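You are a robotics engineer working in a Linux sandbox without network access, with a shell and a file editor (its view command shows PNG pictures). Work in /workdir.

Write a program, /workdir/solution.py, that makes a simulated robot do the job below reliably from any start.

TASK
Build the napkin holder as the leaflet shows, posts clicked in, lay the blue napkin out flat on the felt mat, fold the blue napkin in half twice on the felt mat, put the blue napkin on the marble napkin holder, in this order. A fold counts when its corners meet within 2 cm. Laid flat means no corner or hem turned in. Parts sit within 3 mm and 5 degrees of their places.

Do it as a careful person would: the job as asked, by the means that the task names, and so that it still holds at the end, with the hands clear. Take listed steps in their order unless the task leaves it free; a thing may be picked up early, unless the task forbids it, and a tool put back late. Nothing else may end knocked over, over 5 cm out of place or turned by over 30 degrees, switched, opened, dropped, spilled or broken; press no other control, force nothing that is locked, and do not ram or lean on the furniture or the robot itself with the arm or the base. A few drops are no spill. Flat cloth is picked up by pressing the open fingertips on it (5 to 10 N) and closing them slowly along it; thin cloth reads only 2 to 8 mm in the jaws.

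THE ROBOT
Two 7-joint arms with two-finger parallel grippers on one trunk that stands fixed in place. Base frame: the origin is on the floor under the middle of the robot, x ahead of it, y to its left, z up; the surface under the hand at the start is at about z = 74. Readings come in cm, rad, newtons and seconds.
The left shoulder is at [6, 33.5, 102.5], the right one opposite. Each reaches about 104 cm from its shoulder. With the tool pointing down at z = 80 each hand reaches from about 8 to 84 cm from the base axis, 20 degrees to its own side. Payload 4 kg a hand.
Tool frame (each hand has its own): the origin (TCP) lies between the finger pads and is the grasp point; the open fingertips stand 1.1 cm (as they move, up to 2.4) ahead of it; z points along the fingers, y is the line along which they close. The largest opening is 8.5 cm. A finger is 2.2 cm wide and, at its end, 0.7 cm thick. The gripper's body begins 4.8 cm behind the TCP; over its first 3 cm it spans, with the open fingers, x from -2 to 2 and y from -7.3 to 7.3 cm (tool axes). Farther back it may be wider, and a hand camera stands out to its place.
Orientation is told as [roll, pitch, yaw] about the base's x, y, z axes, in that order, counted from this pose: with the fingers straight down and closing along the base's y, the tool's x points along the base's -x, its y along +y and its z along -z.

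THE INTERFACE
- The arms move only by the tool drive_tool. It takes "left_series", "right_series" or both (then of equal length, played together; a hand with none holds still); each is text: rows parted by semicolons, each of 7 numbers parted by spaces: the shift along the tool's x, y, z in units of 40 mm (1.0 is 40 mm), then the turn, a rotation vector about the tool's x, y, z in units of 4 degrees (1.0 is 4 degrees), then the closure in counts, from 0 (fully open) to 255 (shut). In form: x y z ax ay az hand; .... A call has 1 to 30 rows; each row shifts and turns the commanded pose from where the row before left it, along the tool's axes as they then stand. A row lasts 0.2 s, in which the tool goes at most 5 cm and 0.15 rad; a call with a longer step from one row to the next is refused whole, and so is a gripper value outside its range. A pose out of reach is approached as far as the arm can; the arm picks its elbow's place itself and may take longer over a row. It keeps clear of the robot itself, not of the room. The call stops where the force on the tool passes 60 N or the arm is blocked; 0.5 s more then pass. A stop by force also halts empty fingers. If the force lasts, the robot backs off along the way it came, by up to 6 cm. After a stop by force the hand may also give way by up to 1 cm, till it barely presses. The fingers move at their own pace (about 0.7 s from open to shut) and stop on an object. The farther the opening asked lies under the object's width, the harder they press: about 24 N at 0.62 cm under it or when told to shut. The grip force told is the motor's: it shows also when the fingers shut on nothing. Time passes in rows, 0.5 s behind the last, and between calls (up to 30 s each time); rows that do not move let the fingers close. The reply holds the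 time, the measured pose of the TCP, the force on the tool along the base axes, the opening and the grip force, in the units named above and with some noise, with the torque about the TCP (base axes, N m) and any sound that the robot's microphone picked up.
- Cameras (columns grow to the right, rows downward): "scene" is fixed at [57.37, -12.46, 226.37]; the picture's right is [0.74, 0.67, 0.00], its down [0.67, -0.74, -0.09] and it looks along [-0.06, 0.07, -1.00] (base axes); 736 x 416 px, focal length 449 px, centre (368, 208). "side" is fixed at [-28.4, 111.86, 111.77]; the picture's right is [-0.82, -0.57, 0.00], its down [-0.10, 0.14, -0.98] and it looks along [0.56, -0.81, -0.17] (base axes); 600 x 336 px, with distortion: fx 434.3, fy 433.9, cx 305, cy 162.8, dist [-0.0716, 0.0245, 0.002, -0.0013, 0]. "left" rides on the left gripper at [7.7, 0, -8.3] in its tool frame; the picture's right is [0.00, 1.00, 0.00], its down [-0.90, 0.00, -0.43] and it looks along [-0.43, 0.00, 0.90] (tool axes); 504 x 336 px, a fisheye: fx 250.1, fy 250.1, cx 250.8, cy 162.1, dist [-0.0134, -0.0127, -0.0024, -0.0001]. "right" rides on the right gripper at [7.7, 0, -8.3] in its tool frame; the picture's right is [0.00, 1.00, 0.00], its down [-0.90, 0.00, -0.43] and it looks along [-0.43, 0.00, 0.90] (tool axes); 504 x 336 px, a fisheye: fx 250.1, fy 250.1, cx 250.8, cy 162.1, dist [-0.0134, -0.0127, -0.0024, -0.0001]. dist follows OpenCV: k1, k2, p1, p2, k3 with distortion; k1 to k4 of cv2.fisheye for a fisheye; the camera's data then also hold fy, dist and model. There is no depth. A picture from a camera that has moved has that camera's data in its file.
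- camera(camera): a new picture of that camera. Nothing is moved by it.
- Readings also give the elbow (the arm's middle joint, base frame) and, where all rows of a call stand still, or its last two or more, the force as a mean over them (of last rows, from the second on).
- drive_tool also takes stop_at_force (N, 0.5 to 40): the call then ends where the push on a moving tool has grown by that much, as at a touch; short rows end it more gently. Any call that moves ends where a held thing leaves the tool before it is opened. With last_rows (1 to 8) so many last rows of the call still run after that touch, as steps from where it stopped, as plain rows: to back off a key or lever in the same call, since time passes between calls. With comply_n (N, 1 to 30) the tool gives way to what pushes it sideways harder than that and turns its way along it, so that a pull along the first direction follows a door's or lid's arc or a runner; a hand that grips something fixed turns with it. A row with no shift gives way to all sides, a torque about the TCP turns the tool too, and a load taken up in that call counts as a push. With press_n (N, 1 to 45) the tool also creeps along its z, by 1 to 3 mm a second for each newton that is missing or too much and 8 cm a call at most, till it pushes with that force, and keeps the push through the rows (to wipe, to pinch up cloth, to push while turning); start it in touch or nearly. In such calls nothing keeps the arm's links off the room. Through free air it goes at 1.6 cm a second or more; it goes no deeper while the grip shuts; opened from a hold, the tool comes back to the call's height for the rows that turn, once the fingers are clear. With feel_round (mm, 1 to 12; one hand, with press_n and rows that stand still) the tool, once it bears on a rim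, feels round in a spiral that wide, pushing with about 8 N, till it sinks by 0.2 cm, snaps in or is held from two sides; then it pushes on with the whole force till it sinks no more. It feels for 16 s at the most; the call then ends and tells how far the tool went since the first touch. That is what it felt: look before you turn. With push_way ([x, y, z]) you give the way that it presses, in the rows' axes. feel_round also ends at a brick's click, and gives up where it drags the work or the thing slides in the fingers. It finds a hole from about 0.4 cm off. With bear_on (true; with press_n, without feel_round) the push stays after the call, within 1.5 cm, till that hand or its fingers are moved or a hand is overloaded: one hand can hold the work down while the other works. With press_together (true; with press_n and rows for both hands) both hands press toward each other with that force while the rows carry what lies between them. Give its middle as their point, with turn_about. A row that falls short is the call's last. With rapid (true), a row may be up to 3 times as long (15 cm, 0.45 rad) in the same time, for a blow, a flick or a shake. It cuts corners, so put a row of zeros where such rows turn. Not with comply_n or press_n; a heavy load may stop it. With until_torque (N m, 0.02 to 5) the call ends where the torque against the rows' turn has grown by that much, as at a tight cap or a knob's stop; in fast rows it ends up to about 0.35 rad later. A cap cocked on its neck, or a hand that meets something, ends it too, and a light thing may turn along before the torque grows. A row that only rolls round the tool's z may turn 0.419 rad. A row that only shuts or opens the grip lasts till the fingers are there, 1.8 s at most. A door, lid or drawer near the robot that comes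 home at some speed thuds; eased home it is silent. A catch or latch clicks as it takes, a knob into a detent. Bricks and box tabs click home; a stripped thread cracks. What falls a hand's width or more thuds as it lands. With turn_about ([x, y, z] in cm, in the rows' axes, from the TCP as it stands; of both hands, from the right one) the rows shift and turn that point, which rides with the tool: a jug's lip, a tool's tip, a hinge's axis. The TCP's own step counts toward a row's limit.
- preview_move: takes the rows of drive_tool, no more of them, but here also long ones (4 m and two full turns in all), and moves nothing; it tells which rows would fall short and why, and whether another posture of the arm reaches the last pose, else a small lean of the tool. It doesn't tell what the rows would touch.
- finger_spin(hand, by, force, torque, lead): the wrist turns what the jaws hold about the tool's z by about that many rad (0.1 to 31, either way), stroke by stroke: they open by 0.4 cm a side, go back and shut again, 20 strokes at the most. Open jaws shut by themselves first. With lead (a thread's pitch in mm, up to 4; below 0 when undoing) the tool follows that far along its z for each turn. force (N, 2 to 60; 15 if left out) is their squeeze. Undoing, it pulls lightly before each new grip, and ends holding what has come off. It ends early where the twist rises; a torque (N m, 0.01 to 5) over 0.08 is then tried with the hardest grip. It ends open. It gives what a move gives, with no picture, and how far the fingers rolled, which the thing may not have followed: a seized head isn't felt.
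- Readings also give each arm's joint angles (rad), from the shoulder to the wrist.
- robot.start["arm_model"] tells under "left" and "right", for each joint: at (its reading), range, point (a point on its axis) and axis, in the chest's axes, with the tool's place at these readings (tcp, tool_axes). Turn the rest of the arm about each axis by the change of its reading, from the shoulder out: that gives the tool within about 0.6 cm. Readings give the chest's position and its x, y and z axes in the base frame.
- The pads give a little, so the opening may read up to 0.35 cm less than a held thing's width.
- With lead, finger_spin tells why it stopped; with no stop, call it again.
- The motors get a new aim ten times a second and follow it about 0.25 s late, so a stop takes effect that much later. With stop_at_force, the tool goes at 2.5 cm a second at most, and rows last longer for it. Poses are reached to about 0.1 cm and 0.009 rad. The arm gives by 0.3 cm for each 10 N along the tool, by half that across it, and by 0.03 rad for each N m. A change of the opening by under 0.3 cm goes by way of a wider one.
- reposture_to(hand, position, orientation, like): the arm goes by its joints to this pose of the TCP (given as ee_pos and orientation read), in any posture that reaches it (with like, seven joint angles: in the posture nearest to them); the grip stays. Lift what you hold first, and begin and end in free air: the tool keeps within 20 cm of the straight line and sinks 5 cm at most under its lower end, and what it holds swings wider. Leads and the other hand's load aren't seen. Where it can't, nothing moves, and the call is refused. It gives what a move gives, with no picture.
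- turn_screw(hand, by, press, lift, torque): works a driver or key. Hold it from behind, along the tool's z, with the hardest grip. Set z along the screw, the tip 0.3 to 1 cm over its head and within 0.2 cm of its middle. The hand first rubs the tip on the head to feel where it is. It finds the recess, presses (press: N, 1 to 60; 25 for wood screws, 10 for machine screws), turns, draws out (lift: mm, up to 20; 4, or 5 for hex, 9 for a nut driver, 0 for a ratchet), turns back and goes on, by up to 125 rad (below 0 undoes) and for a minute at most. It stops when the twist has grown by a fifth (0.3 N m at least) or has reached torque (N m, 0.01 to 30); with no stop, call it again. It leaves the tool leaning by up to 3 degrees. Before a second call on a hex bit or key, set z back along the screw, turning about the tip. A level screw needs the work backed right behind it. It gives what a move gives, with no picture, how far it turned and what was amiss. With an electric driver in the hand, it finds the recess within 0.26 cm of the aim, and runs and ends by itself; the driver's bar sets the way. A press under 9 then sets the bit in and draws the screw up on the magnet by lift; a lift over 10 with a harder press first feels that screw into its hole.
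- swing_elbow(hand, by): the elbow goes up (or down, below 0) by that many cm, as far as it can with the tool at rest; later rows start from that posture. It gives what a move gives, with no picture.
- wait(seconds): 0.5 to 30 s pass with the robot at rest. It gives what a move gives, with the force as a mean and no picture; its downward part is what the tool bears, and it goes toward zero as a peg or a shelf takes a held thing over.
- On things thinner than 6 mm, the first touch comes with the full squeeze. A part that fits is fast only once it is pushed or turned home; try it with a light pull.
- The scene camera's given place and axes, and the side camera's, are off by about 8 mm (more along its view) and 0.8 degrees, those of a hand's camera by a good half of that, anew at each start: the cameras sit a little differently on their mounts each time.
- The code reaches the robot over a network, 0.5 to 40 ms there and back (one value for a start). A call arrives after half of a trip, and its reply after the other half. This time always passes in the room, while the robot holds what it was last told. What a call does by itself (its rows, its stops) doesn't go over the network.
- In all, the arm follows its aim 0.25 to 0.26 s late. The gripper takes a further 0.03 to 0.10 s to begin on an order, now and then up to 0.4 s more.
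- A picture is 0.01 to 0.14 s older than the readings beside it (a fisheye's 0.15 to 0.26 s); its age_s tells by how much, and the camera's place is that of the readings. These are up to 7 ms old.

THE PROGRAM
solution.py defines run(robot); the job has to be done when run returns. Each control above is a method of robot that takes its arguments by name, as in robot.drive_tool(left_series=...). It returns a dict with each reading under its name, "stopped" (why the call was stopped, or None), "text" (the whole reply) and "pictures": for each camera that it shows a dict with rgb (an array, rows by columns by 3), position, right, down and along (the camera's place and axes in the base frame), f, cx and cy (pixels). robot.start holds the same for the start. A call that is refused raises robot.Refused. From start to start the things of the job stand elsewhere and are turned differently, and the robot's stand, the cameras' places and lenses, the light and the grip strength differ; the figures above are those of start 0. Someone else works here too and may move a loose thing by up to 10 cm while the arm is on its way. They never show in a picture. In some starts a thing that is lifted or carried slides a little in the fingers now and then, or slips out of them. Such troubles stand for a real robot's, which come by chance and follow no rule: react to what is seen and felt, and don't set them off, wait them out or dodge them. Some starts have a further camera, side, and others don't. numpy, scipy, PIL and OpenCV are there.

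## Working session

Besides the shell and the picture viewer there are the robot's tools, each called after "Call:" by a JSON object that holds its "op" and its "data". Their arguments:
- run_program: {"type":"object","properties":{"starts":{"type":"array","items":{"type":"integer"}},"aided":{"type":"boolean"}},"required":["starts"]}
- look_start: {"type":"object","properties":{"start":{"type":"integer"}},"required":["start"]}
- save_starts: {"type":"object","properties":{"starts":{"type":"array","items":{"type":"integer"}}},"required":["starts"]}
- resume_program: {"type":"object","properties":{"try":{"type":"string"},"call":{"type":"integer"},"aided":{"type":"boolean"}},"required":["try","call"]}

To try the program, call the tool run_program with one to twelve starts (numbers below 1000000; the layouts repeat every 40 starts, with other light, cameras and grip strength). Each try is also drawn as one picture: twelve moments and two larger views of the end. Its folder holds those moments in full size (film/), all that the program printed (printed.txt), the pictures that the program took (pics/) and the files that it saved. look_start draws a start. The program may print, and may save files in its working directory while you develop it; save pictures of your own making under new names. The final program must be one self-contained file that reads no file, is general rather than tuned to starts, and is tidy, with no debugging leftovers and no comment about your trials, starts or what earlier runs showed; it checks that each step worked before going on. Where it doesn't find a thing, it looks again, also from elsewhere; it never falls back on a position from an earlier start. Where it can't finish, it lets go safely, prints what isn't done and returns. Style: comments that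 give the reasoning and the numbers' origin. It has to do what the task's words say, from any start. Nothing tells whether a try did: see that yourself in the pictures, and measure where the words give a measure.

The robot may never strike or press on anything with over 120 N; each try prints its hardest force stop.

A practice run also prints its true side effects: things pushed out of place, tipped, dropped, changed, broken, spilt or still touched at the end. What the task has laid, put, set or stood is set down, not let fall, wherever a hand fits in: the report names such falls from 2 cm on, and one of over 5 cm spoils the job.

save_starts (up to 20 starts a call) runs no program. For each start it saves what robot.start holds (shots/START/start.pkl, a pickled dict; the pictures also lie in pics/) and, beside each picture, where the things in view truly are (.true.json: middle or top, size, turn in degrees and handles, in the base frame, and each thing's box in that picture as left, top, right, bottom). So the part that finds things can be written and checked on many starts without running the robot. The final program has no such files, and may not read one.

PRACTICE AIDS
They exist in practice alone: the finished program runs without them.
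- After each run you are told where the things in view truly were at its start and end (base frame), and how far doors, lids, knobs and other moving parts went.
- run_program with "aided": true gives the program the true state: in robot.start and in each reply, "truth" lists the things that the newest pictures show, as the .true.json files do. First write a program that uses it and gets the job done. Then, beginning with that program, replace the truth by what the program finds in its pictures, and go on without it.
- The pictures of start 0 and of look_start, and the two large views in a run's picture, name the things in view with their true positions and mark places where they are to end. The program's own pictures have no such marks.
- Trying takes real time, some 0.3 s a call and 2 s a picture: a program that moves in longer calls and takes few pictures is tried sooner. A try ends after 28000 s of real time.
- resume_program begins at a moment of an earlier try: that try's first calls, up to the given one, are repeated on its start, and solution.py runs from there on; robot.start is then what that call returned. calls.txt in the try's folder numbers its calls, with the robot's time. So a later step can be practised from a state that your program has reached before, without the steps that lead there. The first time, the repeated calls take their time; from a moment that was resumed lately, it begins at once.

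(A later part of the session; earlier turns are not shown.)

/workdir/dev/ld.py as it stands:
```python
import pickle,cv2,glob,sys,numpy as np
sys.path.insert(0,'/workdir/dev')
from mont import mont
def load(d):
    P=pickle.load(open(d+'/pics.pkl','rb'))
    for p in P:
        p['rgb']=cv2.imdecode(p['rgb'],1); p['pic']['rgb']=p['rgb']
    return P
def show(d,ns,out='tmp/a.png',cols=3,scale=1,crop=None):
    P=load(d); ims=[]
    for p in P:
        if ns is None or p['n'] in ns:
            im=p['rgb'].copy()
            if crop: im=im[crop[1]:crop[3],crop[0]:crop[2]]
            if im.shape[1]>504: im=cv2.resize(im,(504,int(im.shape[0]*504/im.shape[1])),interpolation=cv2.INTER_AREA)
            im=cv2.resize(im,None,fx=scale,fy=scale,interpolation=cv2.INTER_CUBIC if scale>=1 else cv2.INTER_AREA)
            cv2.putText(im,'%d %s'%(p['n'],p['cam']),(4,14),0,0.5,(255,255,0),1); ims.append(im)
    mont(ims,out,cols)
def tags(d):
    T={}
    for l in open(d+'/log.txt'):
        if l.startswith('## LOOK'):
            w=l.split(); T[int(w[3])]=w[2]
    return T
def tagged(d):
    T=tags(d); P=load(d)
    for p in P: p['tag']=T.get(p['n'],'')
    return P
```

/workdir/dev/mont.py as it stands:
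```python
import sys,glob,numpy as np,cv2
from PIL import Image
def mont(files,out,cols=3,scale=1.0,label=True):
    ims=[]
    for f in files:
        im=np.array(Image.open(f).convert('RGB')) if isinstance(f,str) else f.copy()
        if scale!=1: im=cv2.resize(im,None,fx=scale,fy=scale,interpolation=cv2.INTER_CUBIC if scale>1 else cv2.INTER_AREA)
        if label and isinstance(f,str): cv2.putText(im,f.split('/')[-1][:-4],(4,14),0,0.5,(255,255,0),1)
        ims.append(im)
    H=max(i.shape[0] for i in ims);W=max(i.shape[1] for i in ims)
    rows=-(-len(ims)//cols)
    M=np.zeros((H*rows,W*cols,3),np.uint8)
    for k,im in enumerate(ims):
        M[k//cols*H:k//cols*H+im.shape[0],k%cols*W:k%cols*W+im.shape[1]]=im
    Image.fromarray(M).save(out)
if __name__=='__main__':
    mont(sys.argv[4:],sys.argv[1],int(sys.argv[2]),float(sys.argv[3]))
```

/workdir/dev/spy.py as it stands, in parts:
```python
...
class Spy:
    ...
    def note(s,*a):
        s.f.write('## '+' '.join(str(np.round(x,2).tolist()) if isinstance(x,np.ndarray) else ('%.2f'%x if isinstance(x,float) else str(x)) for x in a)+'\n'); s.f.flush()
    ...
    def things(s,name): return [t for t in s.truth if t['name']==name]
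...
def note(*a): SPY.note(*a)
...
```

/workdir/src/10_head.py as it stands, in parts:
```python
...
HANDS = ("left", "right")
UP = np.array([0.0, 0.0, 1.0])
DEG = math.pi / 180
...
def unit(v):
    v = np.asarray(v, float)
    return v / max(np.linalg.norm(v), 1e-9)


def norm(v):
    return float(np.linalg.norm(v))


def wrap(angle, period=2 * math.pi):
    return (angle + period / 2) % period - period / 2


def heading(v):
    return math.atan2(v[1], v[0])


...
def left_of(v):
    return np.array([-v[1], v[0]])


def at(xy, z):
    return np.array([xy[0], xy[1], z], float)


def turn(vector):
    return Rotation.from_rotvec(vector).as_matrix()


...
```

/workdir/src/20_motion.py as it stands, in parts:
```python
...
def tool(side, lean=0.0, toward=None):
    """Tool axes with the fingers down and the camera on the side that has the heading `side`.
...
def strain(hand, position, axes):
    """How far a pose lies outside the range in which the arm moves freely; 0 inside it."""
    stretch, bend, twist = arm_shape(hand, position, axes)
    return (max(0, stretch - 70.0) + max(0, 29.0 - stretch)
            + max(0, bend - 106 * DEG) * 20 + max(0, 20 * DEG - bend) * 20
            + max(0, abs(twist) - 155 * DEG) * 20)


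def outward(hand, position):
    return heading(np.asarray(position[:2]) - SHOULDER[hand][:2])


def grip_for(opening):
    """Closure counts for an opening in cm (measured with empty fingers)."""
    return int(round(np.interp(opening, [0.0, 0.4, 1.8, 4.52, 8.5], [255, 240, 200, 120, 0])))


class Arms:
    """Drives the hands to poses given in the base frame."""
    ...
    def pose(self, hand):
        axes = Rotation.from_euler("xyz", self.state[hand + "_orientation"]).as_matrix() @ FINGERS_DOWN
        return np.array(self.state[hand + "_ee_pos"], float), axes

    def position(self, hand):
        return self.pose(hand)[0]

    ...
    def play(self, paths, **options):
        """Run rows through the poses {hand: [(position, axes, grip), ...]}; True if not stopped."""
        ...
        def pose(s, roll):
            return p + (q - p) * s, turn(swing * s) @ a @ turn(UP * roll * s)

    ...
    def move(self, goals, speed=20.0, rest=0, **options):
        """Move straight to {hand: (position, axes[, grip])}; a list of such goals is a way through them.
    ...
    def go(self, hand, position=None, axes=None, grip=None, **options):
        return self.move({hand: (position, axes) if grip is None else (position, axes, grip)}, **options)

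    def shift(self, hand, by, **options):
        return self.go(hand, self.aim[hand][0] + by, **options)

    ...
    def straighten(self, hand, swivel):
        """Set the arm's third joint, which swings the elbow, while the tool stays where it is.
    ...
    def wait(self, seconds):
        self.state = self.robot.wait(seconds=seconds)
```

```bash
cd /workdir; cat > src/25_cloth_motion.py <<'E'


def easy(hand, position, side, least=0.0):
    """Tool axes for `side`, leaning away from the shoulder as little as the arm's range allows."""
    options = [tool(side, lean, outward(hand, position)) for lean in np.arange(least, 91 * DEG, 5 * DEG)]
    return min(options, key=lambda axes: strain(hand, position - 2.45 * axes[:, 2], axes))


def level(hand, position, side):
    """The same with the closing line kept level, as both fingertips must bear on flat cloth."""
    options = [tool(side, lean * DEG) for lean in sorted(range(-35, 36, 5), key=abs)]
    return min(options, key=lambda axes: strain(hand, position - 2.45 * axes[:, 2], axes))


def tips(position, axes, *grip):
    """The goal that puts the shut fingertips at a position."""
    return (position - 2.45 * axes[:, 2], axes, *grip)
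E
cat > dev/c0.py <<'E'
def setup(robot,A,cal=True):
    H='right'
    homes={'right':np.array([45,-14,106.]),'left':np.array([45,24,106.])}
    A.move({h:(homes[h],turn(UP*(outward(h,homes[h])-outward(h,A.position(h))))@A.pose(h)[1]) for h in HANDS})
    A.move({h:(homes[h],tool(0,20*DEG)) for h in HANDS})
    A.straighten('right',0.25); A.straighten('left',0.0)
    look(robot,'over','right');look(robot,'over','left');look(robot,'over','scene')
    hx,hy,_=robot.things('marble napkin holder')[0]['top']; mx,my,_=robot.things('felt mat')[0]['top']
    if cal:
        A.go('left',[40,45,106])
        for side,z,lean in ((-60,96,0),(0,86,20),(70,86,0),(140,92,10)):
            S=tool(side*DEG,lean*DEG); cam=S@[7.7,0,-8.3]; al=S@[-.27,0,.96]
            hit=cam+al*((z+cam[2]-74.5)/-al[2])
            A.go(H,at(np.array([mx,my])-hit[:2],z),S); look(robot,'cal',H); A.wait(0.5); look(robot,'cal2',H)
    for side in (-1,1):
        look(robot,'x','scene')
        for _ in range(2):
            r=sorted([t for t in robot.things('brass rail') if t['centre'][2]<75.5],key=lambda t:t['centre'][1])[0]
            a=wrap(r['yaw']*DEG,math.pi); c=np.array(r['centre'][:2])
            A.go(H,at(c,86),tool(a),grip_for(4.0)); look(robot,'x',H)
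        A.go(H,at(c,77.15),speed=12); A.go(H,grip=255)
        A.shift(H,UP*10)
        g=np.array([hx,hy+side*4])
        A.go(H,at(g,87),tool(0)); A.go(H,at(g,78.4),speed=12); A.go(H,grip=grip_for(3.0)); A.shift(H,UP*15)
    A.move({h:(homes[h],tool(0,20*DEG),0) for h in HANDS})
    note('SETUP DONE',robot.n)
def look(robot,tag,c):
    note('LOOK',tag,robot.n+1); return robot.camera(camera=c)
def nap(robot):
    return np.array(robot.things('blue napkin')[0]['own_corners'])
def tip(A,h):
    p,R=A.pose(h); return p+2.45*R[:,2]
def pinch(A,spots,opening=4.0,force=7,above=6):
    """spots {hand:(xyz,side)}"""
    ax={h:level(h,p,s) for h,(p,s) in spots.items()}
    A.move({h:tips(p+UP*above,ax[h],grip_for(opening)) for h,(p,s) in spots.items()})
    for h,(p,s) in spots.items():
        A.go(h,*tips(p+UP*1.2,ax[h]),speed=10,stop_at_force=None) if False else A.go(h,*tips(p+UP*min(above,1.5),ax[h]),speed=10)
        A.go(h,*tips(p-UP*1.0,ax[h]),speed=3,stop_at_force=4)
        pos,axes=A.aim[h]
        A.play({h:[(pos,axes,int(g)) for g in np.r_[grip_for(opening),grip_for(opening),np.linspace(grip_for(opening),255,8)]]},press_n=force)
def carry(A,ways,speed=15,**o):
    """ways: list of {hand:(tip position,side)}"""
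    return A.move([{h:tips(np.array(p,float),easy(h,np.array(p,float),s)) for h,(p,s) in w.items()} for w in ways],speed=speed,**o)
def overview(robot,A,h,xy,tag,z=108):
    p=at(xy,z); A.go(h,p,tool(0,20*DEG),0,rest=1); look(robot,tag,h)
E
cat > dev/c1.py <<'E'
def main(robot):
    A=Arms(robot); setup(robot,A)
    look(robot,'x','scene')
    mx,my,_=robot.things('felt mat')[0]['top']; n=robot.things('blue napkin')[0]
    c=np.array(n['centre'][:2]); L,R='left','right'; D=DEG
    A.go(R,[40,-30,106])
    # heap
    S=tool(-90*D); A.go(L,at(c,88),S,grip_for(4.5)); look(robot,'heap',L)
    A.go(L,at(c,76),speed=4,stop_at_force=3)
    A.go(L,grip=255,rest=2); look(robot,'heap_gripped',L)
    x=mx-6; sd=-60*D
    carry(A,[{L:(at(c,95),sd)},{L:(at((x,my+15),120),sd)},{L:(at((x,my-14),120),sd)}],speed=20,rest=3); look(robot,'hang1','scene')
    h=120-nap(robot)[:,2].min(); note('hang',h)
    carry(A,[{L:(at((x,my-14),74.5+h+1),sd)}]+[{L:(at((x,my-14+k*(h+6)),74.5+(h+1)*(1-k)+2*k),sd)} for k in (.25,.5,.75,1)])
    overview(robot,A,R,(x-6,my-10),'laid1',100); look(robot,'x','scene')
    P=tip(A,L); C=nap(robot); k=np.argmax(np.linalg.norm(C-P,axis=1)); a=C[k]
    d=norm((a-P)[:2]); u=unit((P-a)[:2]); note('d',d,k)
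    pinch(A,{R:(at(a[:2]+u*1.8,74.5),heading(-u))}); look(robot,'pinchedA',R)
    d-=2.5
    def two(xx,z,d,yc=my+3): return {R:(at((xx,yc-d/2),z),-90*D),L:(at((xx,yc+d/2),z),-90*D if False else 0)}
    def two(xx,z,d,yc=my+3): return {R:(at((xx,yc-d/2),z),-90*D),L:(at((xx,yc+d/2),z),sd)}
    carry(A,[two(x,95,d-3),two(mx-17,112,d-3)],speed=20,rest=2)
    carry(A,[two(mx-17,112,d+6)],speed=2.5,stop_at_force=2.5); d=norm(tip(A,L)-tip(A,R)); note('stretched',d)
    d-=0.7
    look(robot,'hang2','scene'); look(robot,'hang2',R)
    h=112-nap(robot)[:,2].min(); note('hang',h)
    carry(A,[two(mx-17,74.5+h+1,d)]+[two(mx-17+k*(h+4),74.5+(h+1)*(1-k)+1*k,d) for k in (.25,.5,.75,1)])
    A.go(L,grip=grip_for(4.5),rest=1); A.shift(L,UP*12)
    overview(robot,A,L,(mx-14,my+5),'laid2',104); look(robot,'x','scene')
    C=nap(robot); a=tip(A,R); j=np.argmin(C[:,0]); b=C[j]; d=norm((a-b)[:2]); note('d',d,k,j)
    u=unit((C.mean(0)-b)[:2]); e=unit((a-b)[:2]); nrm=left_of(e); nrm*=np.sign(nrm@u)
    sd=heading(-e); 
    pinch(A,{L:(at(b[:2]+(e+nrm)*1.5,74.5),wrap(sd,math.pi) )}); look(robot,'pinchedB',L)
    d-=2; s0=wrap(sd,math.pi); sd=90*D if wrap(heading(-e)-s0,2*math.pi)**2<0.1 else -90*D
    A.move({h:(A.aim[h][0]+UP*15,None) for h in HANDS})
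    carry(A,[two(mx+10,114,d-3,my)],speed=15,rest=2)
    carry(A,[two(mx+10,114,d+6,my)],speed=2.5,stop_at_force=2.5); d=norm(tip(A,L)-tip(A,R)); note('stretched',d)
    d-=0.7
    look(robot,'hang3','scene'); look(robot,'hang3',R)
    h=114-nap(robot)[:,2].min(); note('hang',h)
    carry(A,[two(mx+21,74.5+h+1,d,my)]+[two(mx+21-k*(h+4),74.5+(h+1)*(1-k)+0.7*k,d,my) for k in (.25,.5,.75,1)])
    look(robot,'down3',R);look(robot,'down3',L)
    A.move({h:(None,None,grip_for(4.5)) for h in HANDS},rest=1); A.move({h:(A.aim[h][0]+UP*12,None) for h in HANDS})
    A.go(R,[40,-30,106],tool(0))
    overview(robot,A,L,(mx-10,my),'laid3',104); look(robot,'x','scene')
    print(nap(robot).tolist(),robot.things('blue napkin')[0]['lies_open'])
E
cat src/10_head.py src/20_motion.py src/25_cloth_motion.py dev/spy.py dev/c0.py dev/c1.py > solution.py; python3 -c "import solution"
```

```text
(no output)
```

Call:
{"op": "run_program", "data": {"starts": [0,1,6,13], "aided": true}}

```text
start 0: the program ran to its end; ended at 133 s after 96 calls; force stops 0; side effects: none; picture: runs/008_start0/film.png
truly, at the start (base frame, cm): brass rail middle [53.5, -14.9, 75.0], turned -4.0 degrees; brass rail middle [48.0, -5.3, 75.0], turned 11.0 degrees; brass post middle [70.0, -22.7, 78.3], turned 89.0 degrees; brass post middle [69.9, -28.2, 78.3], turned 89.0 degrees; brass post middle [69.8, -33.7, 78.3], turned 89.0 degrees; brass post middle [69.7, -39.2, 78.3], turned 89.0 degrees; blue napkin middle [52.0, 38.9, 76.4], its own corners [[44.2, 41.0, 74.7], [50.4, 28.2, 74.6], [50.4, 40.1, 80.2], [48.5, 51.8, 74.1]], 20% lying open; felt mat top [52.8, 2.0, 74.5], turned -90.0 degrees; marble napkin holder top [48.5, -35.0, 75.5], turned -90.0 degrees; napkin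 holder middle [48.5, -35.0, 75.4], turned -90.0 degrees; post block middle [69.9, -30.9, 74.8], turned -1.0 degrees; napkin holder leaflet middle [84.1, -31.0, 87.3], turned -90.0 degrees
truly, at the end (base frame, cm): brass rail middle [41.1, -39.0, 76.1], turned 0.0 degrees; brass rail middle [48.5, -27.4, 76.1], turned 1.0 degrees; brass post middle [70.0, -22.7, 78.3], turned 89.0 degrees; brass post middle [69.9, -28.2, 78.3], turned 89.0 degrees; brass post middle [69.8, -33.7, 78.3], turned 89.0 degrees; brass post middle [69.7, -39.2, 78.3], turned 89.0 degrees; blue napkin middle [53.4, 15.0, 75.6], its own corners [[61.8, 14.5, 74.6], [55.3, 22.7, 74.6], [28.7, 18.7, 73.0], [62.1, 28.2, 74.1]], 41% lying open; felt mat top [52.8, 2.0, 74.5], turned -90.0 degrees; marble napkin holder top [48.5, -35.0, 75.5], turned -90.0 degrees; napkin holder middle [48.5, -35.0, 75.4], turned -90.0 degrees; post block middle [69.9, -30.9, 74.8], turned -1.0 degrees
[[61.8, 14.5, 74.6], [55.3, 22.7, 74.6], [28.7, 18.7, 73.0], [62.1, 28.2, 74.1]] 0.41

start 1: the program ran to its end; ended at 141 s after 96 calls; force stops 0; side effects: none; picture: runs/008_start1/film.png
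truly, at the start (base frame, cm): brass rail middle [63.0, -22.7, 75.0], turned -171.0 degrees; brass rail middle [56.7, -2.1, 75.0], turned -150.0 degrees; brass post middle [78.1, -34.2, 78.3], turned 89.0 degrees; brass post middle [78.0, -39.7, 78.3], turned 89.0 degrees; brass post middle [77.9, -45.2, 78.3], turned 89.0 degrees; brass post middle [77.9, -50.7, 78.3], turned 89.0 degrees; blue napkin middle [71.1, 32.0, 75.9], its own corners [[64.8, 30.7, 74.3], [72.5, 20.6, 74.2], [68.6, 38.1, 77.1], [67.8, 43.5, 74.1]], 19% lying open; felt mat top [62.8, -3.0, 74.5], turned -90.0 degrees; marble napkin holder top [58.5, -40.0, 75.5], turned -90.0 degrees; napkin holder middle [58.5, -40.0, 75.4], turned -90.0 degrees; post block middle [78.0, -42.4, 74.8], turned -1.0 degrees; napkin holder leaflet middle [92.9, -33.1, 87.3], turned -93.0 degrees
truly, at the end (base frame, cm): brass rail middle [58.4, -44.1, 76.1], turned 180.0 degrees; brass rail middle [58.4, -35.9, 76.1], turned -180.0 degrees; brass post middle [78.1, -34.2, 78.3], turned 89.0 degrees; brass post middle [78.0, -39.7, 78.3], turned 89.0 degrees; brass post middle [77.9, -45.2, 78.3], turned 89.0 degrees; brass post middle [77.9, -50.7, 78.3], turned 89.0 degrees; blue napkin middle [63.5, -3.6, 74.9], its own corners [[48.0, 14.2, 75.2], [49.8, -20.3, 75.5], [80.2, -21.8, 74.9], [79.8, 14.6, 75.3]], 83% lying open; felt mat top [62.8, -3.0, 74.5], turned -90.0 degrees; marble napkin holder top [58.5, -40.0, 75.5], turned -90.0 degrees; napkin holder middle [58.5, -40.0, 75.4], turned -90.0 degrees
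[[48.0, 14.2, 75.2], [49.8, -20.3, 75.5], [80.2, -21.8, 74.9], [79.8, 14.6, 75.3]] 0.83

start 6: the program ran to its end; ended at 141 s after 98 calls; force stops 1, the hardest at 60 N; side effects: none; picture: runs/008_start6/film.png
truly, at the start (base frame, cm): brass rail middle [43.4, -24.2, 75.0], turned -1.0 degrees; brass rail middle [42.9, -9.9, 75.0], turned -50.0 degrees; brass post middle [65.9, -36.2, 78.3], turned 89.0 degrees; brass post middle [65.8, -41.7, 78.3], turned 89.0 degrees; brass post middle [65.7, -47.2, 78.3], turned 89.0 degrees; brass post middle [65.6, -52.7, 78.3], turned 89.0 degrees; blue napkin middle [51.4, 28.9, 76.0], its own corners [[43.2, 29.2, 74.5], [53.3, 18.9, 74.1], [56.5, 37.4, 75.0], [44.7, 38.9, 74.1]], 20% lying open; felt mat top [47.8, -8.0, 74.5], turned -90.0 degrees; marble napkin holder top [43.5, -45.0, 75.5], turned -90.0 degrees; napkin holder middle [43.5, -45.0, 75.4], turned -90.0 degrees; post block middle [65.7, -44.4, 74.8], turned -1.0 degrees; napkin holder leaflet middle [79.1, -41.0, 87.3], turned -90.0 degrees
truly, at the end (base frame, cm): brass rail middle [43.7, -49.0, 76.1], turned 0.0 degrees; brass rail middle [43.3, -41.0, 76.1], turned 0.0 degrees; brass post middle [65.9, -36.2, 78.3], turned 89.0 degrees; brass post middle [65.8, -41.7, 78.3], turned 89.0 degrees; brass post middle [65.7, -47.2, 78.3], turned 89.0 degrees; brass post middle [65.6, -52.7, 78.3], turned 89.0 degrees; blue napkin middle [49.7, -2.5, 75.9], its own corners [[50.5, 5.4, 74.6], [67.6, -9.4, 75.8], [62.9, -4.2, 74.6], [38.9, 1.9, 74.5]], 28% lying open; felt mat top [47.8, -8.0, 74.5], turned -90.0 degrees; marble napkin holder top [43.5, -45.0, 75.5], turned -90.0 degrees; napkin holder middle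 [43.5, -45.0, 75.4], turned -90.0 degrees; post block middle [65.7, -44.4, 74.8], turned -1.0 degrees
[[50.5, 5.4, 74.6], [67.6, -9.4, 75.8], [62.9, -4.2, 74.6], [38.9, 1.9, 74.5]] 0.28

start 13: the program ran to its end; ended at 143 s after 95 calls; force stops 0; side effects: none; picture: runs/008_start13/film.png
truly, at the start (base frame, cm): brass rail middle [63.2, -19.0, 75.0], turned -12.0 degrees; brass rail middle [60.0, -27.9, 75.0], turned -168.0 degrees; brass post middle [72.1, -37.5, 78.3], turned 94.0 degrees; brass post middle [72.4, -43.0, 78.3], turned 94.0 degrees; brass post middle [72.8, -48.5, 78.3], turned 94.0 degrees; brass post middle [73.1, -54.0, 78.3], turned 94.0 degrees; blue napkin middle [60.3, 20.6, 76.1], its own corners [[52.2, 19.8, 74.3], [62.4, 10.1, 74.2], [63.7, 29.8, 75.2], [56.5, 33.0, 74.1]], 19% lying open; felt mat top [57.8, -13.0, 74.5], turned -90.0 degrees; marble napkin holder top [53.5, -50.0, 75.5], turned -90.0 degrees; napkin holder middle [53.5, -50.0, 75.4], turned -90.0 degrees
truly, at the end (base frame, cm): brass rail middle [53.3, -46.0, 76.1], turned 0.0 degrees; brass rail middle [53.3, -53.9, 76.1], turned -180.0 degrees; brass post middle [72.1, -37.5, 78.3], turned 94.0 degrees; brass post middle [72.4, -43.0, 78.3], turned 94.0 degrees; brass post middle [72.8, -48.5, 78.3], turned 94.0 degrees; brass post middle [73.1, -54.0, 78.3], turned 94.0 degrees; blue napkin middle [55.9, -11.2, 75.2], its own corners [[39.1, 6.0, 76.0], [40.0, -27.8, 74.6], [75.3, -24.8, 74.6], [72.2, -2.5, 75.5]], 72% lying open; felt mat top [57.8, -13.0, 74.5], turned -90.0 degrees; marble napkin holder top [53.5, -50.0, 75.5], turned -90.0 degrees; napkin holder middle [53.5, -50.0, 75.4], turned -90.0 degrees
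[[39.1, 6.0, 76.0], [40.0, -27.8, 74.6], [75.3, -24.8, 74.6], [72.2, -2.5, 75.5]] 0.72
```

```bash
cd /workdir; cat >> dev/ld.py <<'E'
def sheet(dirs,want,out='tmp/a.png',scale=0.62,cols=None):
    ims=[]
    for d in dirs:
        P=tagged(d)
        for w in want:
            tag,cam,k=(w.split(':')+['',''])[:3]
            Q=[p for p in P if p['tag']==tag and (not cam or p['cam']==cam)]
            im=Q[int(k or 0)]['rgb'].copy() if len(Q)>int(k or 0) else np.zeros((336,504,3),np.uint8)
            if im.shape[1]>504: im=np.ascontiguousarray(im[40:376,116:620]) if im.shape[0]>400 else np.ascontiguousarray(im[:,48:552])
            im=cv2.resize(im,None,fx=scale,fy=scale,interpolation=cv2.INTER_AREA if scale<1 else cv2.INTER_CUBIC)
            cv2.putText(im,d.split('start')[-1]+' '+w,(4,14),0,0.45,(255,255,0),1); ims.append(im)
    mont(ims,out,cols or len(want))
E
python3 -c "
from dev.ld import *
sheet(sorted(glob.glob('runs/008_*')),['laid1','pinchedA','laid2','pinchedB','laid3'],scale=0.75)"; sed -n '/SETUP DONE/,$p' runs/008_start1/log.txt | grep -v LOOK | cut -c1-250
```

```text
## SETUP DONE 49
50 pic#17 scene ([[64.8, 30.7, 74.3], [72.5, 20.6, 74.2], [68.6, 38.1, 77.1], [67.8, 43.5, 74.1]], 0.19)
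51 57.5 (48) drive  | R [39.83, -29.98, 105.85] [-0.6, 20.1, 179.8] F[-0.3, 0.8, 0.5] o8.49/0 e-35,144 q0.1,0.1,0.9,-0.1 
52 60.4 (50) drive  | L [70.99, 31.96, 88.21] [0.3, 0.2, 89.6] F[-0.2, -0.6, -0.4] o4.53/0 e39,125 q-0.5,0.4,1.4,1.4 
53 pic#18 left ([[64.8, 30.7, 74.3], [72.5, 20.6, 74.2], [68.6, 38.1, 77.1], [67.8, 43.5, 74.1]], 0.19)
54 65.9 (63) drive {'stop_at_force': 3} | L [71.14, 32.17, 76.74] [0.2, 0.1, 89.8] F[-0.5, 0.4, 1.1] o4.53/1 e40,120 q-0.4,0.4,1.1,1.3 stopped in row 15 (left hand): FORCE
55 71.8 (84) drive  | L [71.26, 32.14, 76.99] [-0.4, 0.1, 89.9] F[-1.4, -0.2, 4.3] o0.52/6 e40,121 q-0.4,0.4,1.1,1.3 
56 pic#19 left ([[65.1, 31.7, 74.1], [72.5, 20.5, 74.2], [71.0, 41.0, 76.5], [64.8, 42.0, 74.2]], 0.18)
57 77.6 (115) drive  | L [55.58, -16.28, 121.68] [-10.7, 33.5, 116.8] F[0.2, -0.1, -1.0] o0.26/30 e20,138 q-0.5,0.3,1.3,0.1 
58 pic#20 scene ([[57.0, -15.4, 106.7], [56.6, -28.9, 105.0], [63.7, -14.3, 107.5], [51.2, -15.4, 108.2]], 0.13)
## hang 15.00
59 83.3 (136) drive  | L [57.01, 3.97, 79.06] [0.2, 0.0, 120.1] F[0.2, -0.3, 0.6] o0.26/30 e23,127 q-0.4,0.4,1.0,0.3 
60 85.4 (142) drive  | R [50.68, -12.73, 99.79] [-0.4, 20.1, 179.8] F[0.0, 0.0, 0.0] o8.49/0 e-29,143 q-0.1,0.3,0.8,-0.7 
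61 pic#21 right ([[51.6, -6.9, 74.6], [63.5, -18.6, 74.8], [59.8, 1.7, 74.5], [46.9, 1.6, 74.7]], 0.25)
62 pic#22 scene ([[51.6, -6.9, 74.6], [63.5, -18.6, 74.8], [59.8, 1.7, 74.5], [46.9, 1.6, 74.7]], 0.25)
## d 23.50 1
63 88.0 (150) drive  | R [62.97, -17.17, 83.04] [-0.1, -0.2, 106.0] F[-0.1, -0.3, -0.2] o4.04/0 e-23,130 q0.1,-0.1,1.0,-1.5 
64 89.1 (152) drive  | R [62.99, -16.7, 78.41] [0.2, 0.0, 106.1] F[0.4, -0.5, -1.0] o4.04/0 e-22,127 q0.1,-0.1,1.0,-1.5 
65 90.7 (156) drive {'stop_at_force': 4} | R [63.07, -16.77, 76.87] [0.2, 0.0, 106.1] F[0.7, 0.6, 1.0] o4.04/0 e-22,127 q0.1,-0.1,0.9,-1.5 stopped in row 5 (right hand): FORCE
66 94.4 (167) drive {'press_n': 7} | R [63.15, -16.6, 77.29] [0.0, -0.1, 106.3] F[-1.7, 1.7, 9.0] o0.51/18 e-22,127 q0.1,-0.1,0.9,-1.5 
67 pic#23 right ([[51.6, -6.8, 74.6], [64.3, -18.3, 74.6], [59.8, 1.7, 74.5], [46.9, 1.6, 74.7]], 0.25)
68 97.8 (182) drive  | L [46.01, 9.03, 114.58] [0.2, 0.0, 120.1] F[0.3, 0.4, 0.0] o0.26/30 e29,141 q-0.5,0.2,1.7,0.4 | R [45.66, -9.15, 114.12] [-0.1, 0.4, 90.3] F[-0.3, -0.3, -0.1] o0.17/8 e-24,142 q0.2,-0.1,1.7,-2.0 
69 100.1 (190) drive {'stop_at_force': 2.5} | L [46.04, 13.5, 114.55] [0.2, 0.1, 120.1] F[0.4, -0.7, -0.4] o0.26/30 e32,142 q-0.5,0.2,1.7,0.5 | R [45.93, -13.41, 114.34] [0.1, 0.0, 90.0] F[0.1, 1.3, -0.1] o0.14/7 e-26,142 q0.3,-0.1,1.7,-2.0 
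## stretched 26.90
70 pic#24 scene ([[46.1, 10.8, 95.6], [46.9, -14.1, 111.4], [48.2, 16.6, 98.0], [38.7, 16.4, 103.4]], 0.2)
71 pic#25 right ([[46.1, 10.9, 95.7], [46.9, -14.1, 111.4], [47.9, 16.5, 98.0], [38.6, 16.4, 103.4]], 0.19)
## hang 16.30
72 104.5 (207) drive  | L [66.54, 12.94, 78.26] [0.4, 0.1, 120.0] F[-1.6, -2.1, 4.9] o0.30/30 e27,123 q-0.4,0.3,1.1,0.5 | R [66.07, -12.93, 77.69] [0.3, 0.1, 90.0] F[0.8, -0.7, 1.1] o0.14/8 e-19,124 q0.2,-0.2,1.1,-1.8 
73 107.2 (215) drive  | L [66.61, 12.81, 78.48] [0.4, 0.1, 120.0] F[-0.3, 0.3, 0.0] o4.49/0 e27,123 q-0.4,0.3,1.1,0.5 
74 108.3 (217) drive  | L [66.17, 13.11, 89.97] [0.2, 0.1, 120.0] F[0.1, 1.4, -0.5] o4.49/0 e28,127 q-0.4,0.3,1.3,0.6 
75 110.6 (221) drive  | L [49.01, 1.83, 104.06] [-0.1, 20.2, -179.8] F[0.6, -0.3, 0.1] o8.48/0 e23,142 q0.0,0.3,1.0,-0.9 
76 pic#26 left ([[48.2, 11.4, 74.6], [67.1, -13.6, 74.8], [52.9, 15.9, 74.6], [55.0, 18.3, 74.6]], 0.38)
77 pic#27 scene ([[48.2, 11.4, 74.6], [67.1, -13.6, 74.8], [52.9, 15.9, 74.6], [55.0, 18.3, 74.6]], 0.38)
## d 30.18 1 0
78 112.8 (227) drive  | L [50.42, 10.92, 82.97] [0.1, 0.2, 126.3] F[-0.3, -0.3, 0.1] o3.95/0 e26,135 q-0.3,0.2,0.8,0.3 
79 114.1 (229) drive  | L [50.5, 10.91, 78.51] [0.0, -0.2, 126.3] F[0.8, -0.2, 0.3] o3.95/0 e25,132 q-0.2,0.2,0.7,0.3 
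80 115.6 (231) drive {'stop_at_force': 4} | L [50.59, 10.91, 76.88] [0.0, -0.2, 126.3] F[0.6, 0.6, 0.2] o3.95/0 e24,132 q-0.2,0.3,0.7,0.3 stopped in row 5 (left hand): FORCE
81 119.6 (239) drive {'press_n': 7} | L [50.45, 10.74, 76.99] [-0.1, 0.2, 126.1] F[-2.7, -1.6, 7.9] o0.15/30 e24,132 q-0.2,0.3,0.7,0.3 
82 pic#28 left ([[49.4, 12.2, 74.5], [67.1, -13.6, 74.8], [52.9, 15.9, 74.6], [55.0, 18.3, 74.6]], 0.37)
83 120.9 (245) drive  | L [50.56, 10.89, 91.79] [-0.2, 0.1, 126.2] F[0.1, -0.2, -1.1] o0.15/30 e28,138 q-0.3,0.2,1.1,0.3 | R [66.01, -12.92, 92.71] [0.1, 0.1, 90.0] F[0.3, -0.4, -0.4] o0.14/7 e-20,129 q0.2,-0.2,1.4,-1.8 
84 124.0 (252) drive  | L [71.79, 10.31, 115.97] [-28.1, 9.5, 88.2] F[-0.5, -0.2, 0.0] o0.15/30 e30,137 q-0.4,0.3,1.2,1.1 | R [71.66, -15.8, 116.28] [-24.5, -6.5, 91.5] F[-1.7, 0.4, -0.4] o0.14/7 e-25,137 q0.3,-0.2,1.4,-1.7 
85 126.4 (257) drive {'stop_at_force': 2.5} | L [71.71, 13.17, 116.13] [-25.0, 7.2, 88.1] F[-0.7, -0.1, 0.0] o0.15/30 e30,136 q-0.4,0.3,1.4,1.2 | R [71.61, -19.3, 116.32] [-24.7, -5.5, 91.3] F[-0.2, 0.0, -0.4] o0.21/7 e-27,138 q0.3,-0.2,1.4,-1.7 stop
## stretched 31.92
86 pic#29 scene ([[72.8, 14.6, 113.7], [73.6, -19.6, 113.3], [76.0, -17.1, 82.2], [71.5, 15.3, 84.0]], 0.11)
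87 pic#30 right ([[72.8, 14.6, 113.7], [73.6, -19.6, 113.3], [75.9, -16.6, 82.2], [71.8, 15.3, 84.0]], 0.12)
## hang 31.80
88 131.6 (273) drive  | L [48.17, 12.68, 77.83] [0.0, 0.0, 90.1] F[0.1, 0.4, 0.3] o0.15/30 e27,133 q-0.3,0.4,0.7,0.8 | R [48.27, -18.83, 77.85] [-0.5, 0.5, 89.8] F[2.6, 0.5, 7.5] o0.30/11 e-21,135 q0.2,-0.2,0.6,-1.7 
89 pic#31 right ([[48.2, 14.4, 75.3], [49.3, -19.4, 74.5], [80.3, -21.8, 74.8], [79.8, 14.6, 75.3]], 0.82)
90 pic#32 left ([[48.1, 14.5, 75.3], [49.3, -19.4, 74.5], [80.2, -21.8, 74.8], [79.8, 14.6, 75.3]], 0.82)
91 133.9 (279) drive  | L [48.18, 12.69, 77.79] [0.1, 0.0, 90.1] F[0.0, -0.2, 0.1] o4.47/0 e27,133 q-0.3,0.4,0.7,0.8 | R [48.27, -18.81, 77.98] [-0.5, 0.6, 89.8] F[0.1, 0.0, 0.2] o4.44/0 e-21,135 q0.2,-0.2,0.6,-1.7 
92 135.0 (281) drive  | L [47.98, 12.68, 89.69] [-0.1, 0.0, 90.1] F[-0.4, -0.6, -0.2] o4.47/0 e30,138 q-0.4,0.3,1.0,0.9 | R [48.12, -18.94, 89.72] [0.0, 0.4, 89.8] F[1.0, -0.5, 0.4] o4.44/0 e-24,140 q0.3,-0.2,0.9,-1.7 
93 137.8 (282) drive  | R [40.12, -29.95, 105.9] [0.1, 0.0, -180.0] F[-0.2, 0.7, 1.1] o4.44/0 e-33,144 q0.1,-0.0,1.3,-0.1 
94 140.9 (284) drive  | L [52.89, -3.05, 104.06] [-0.2, 19.7, 179.9] F[0.1, -0.1, 0.4] o8.50/0 e19,139 q0.0,0.2,1.1,-0.8 
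95 pic#33 left ([[48.0, 14.2, 75.2], [49.8, -20.3, 75.5], [80.2, -21.8, 74.9], [79.8, 14.6, 75.3]], 0.83)
96 pic#34 scene ([[48.0, 14.2, 75.2], [49.8, -20.3, 75.5], [80.2, -21.8, 74.9], [79.8, 14.6, 75.3]], 0.83)
```

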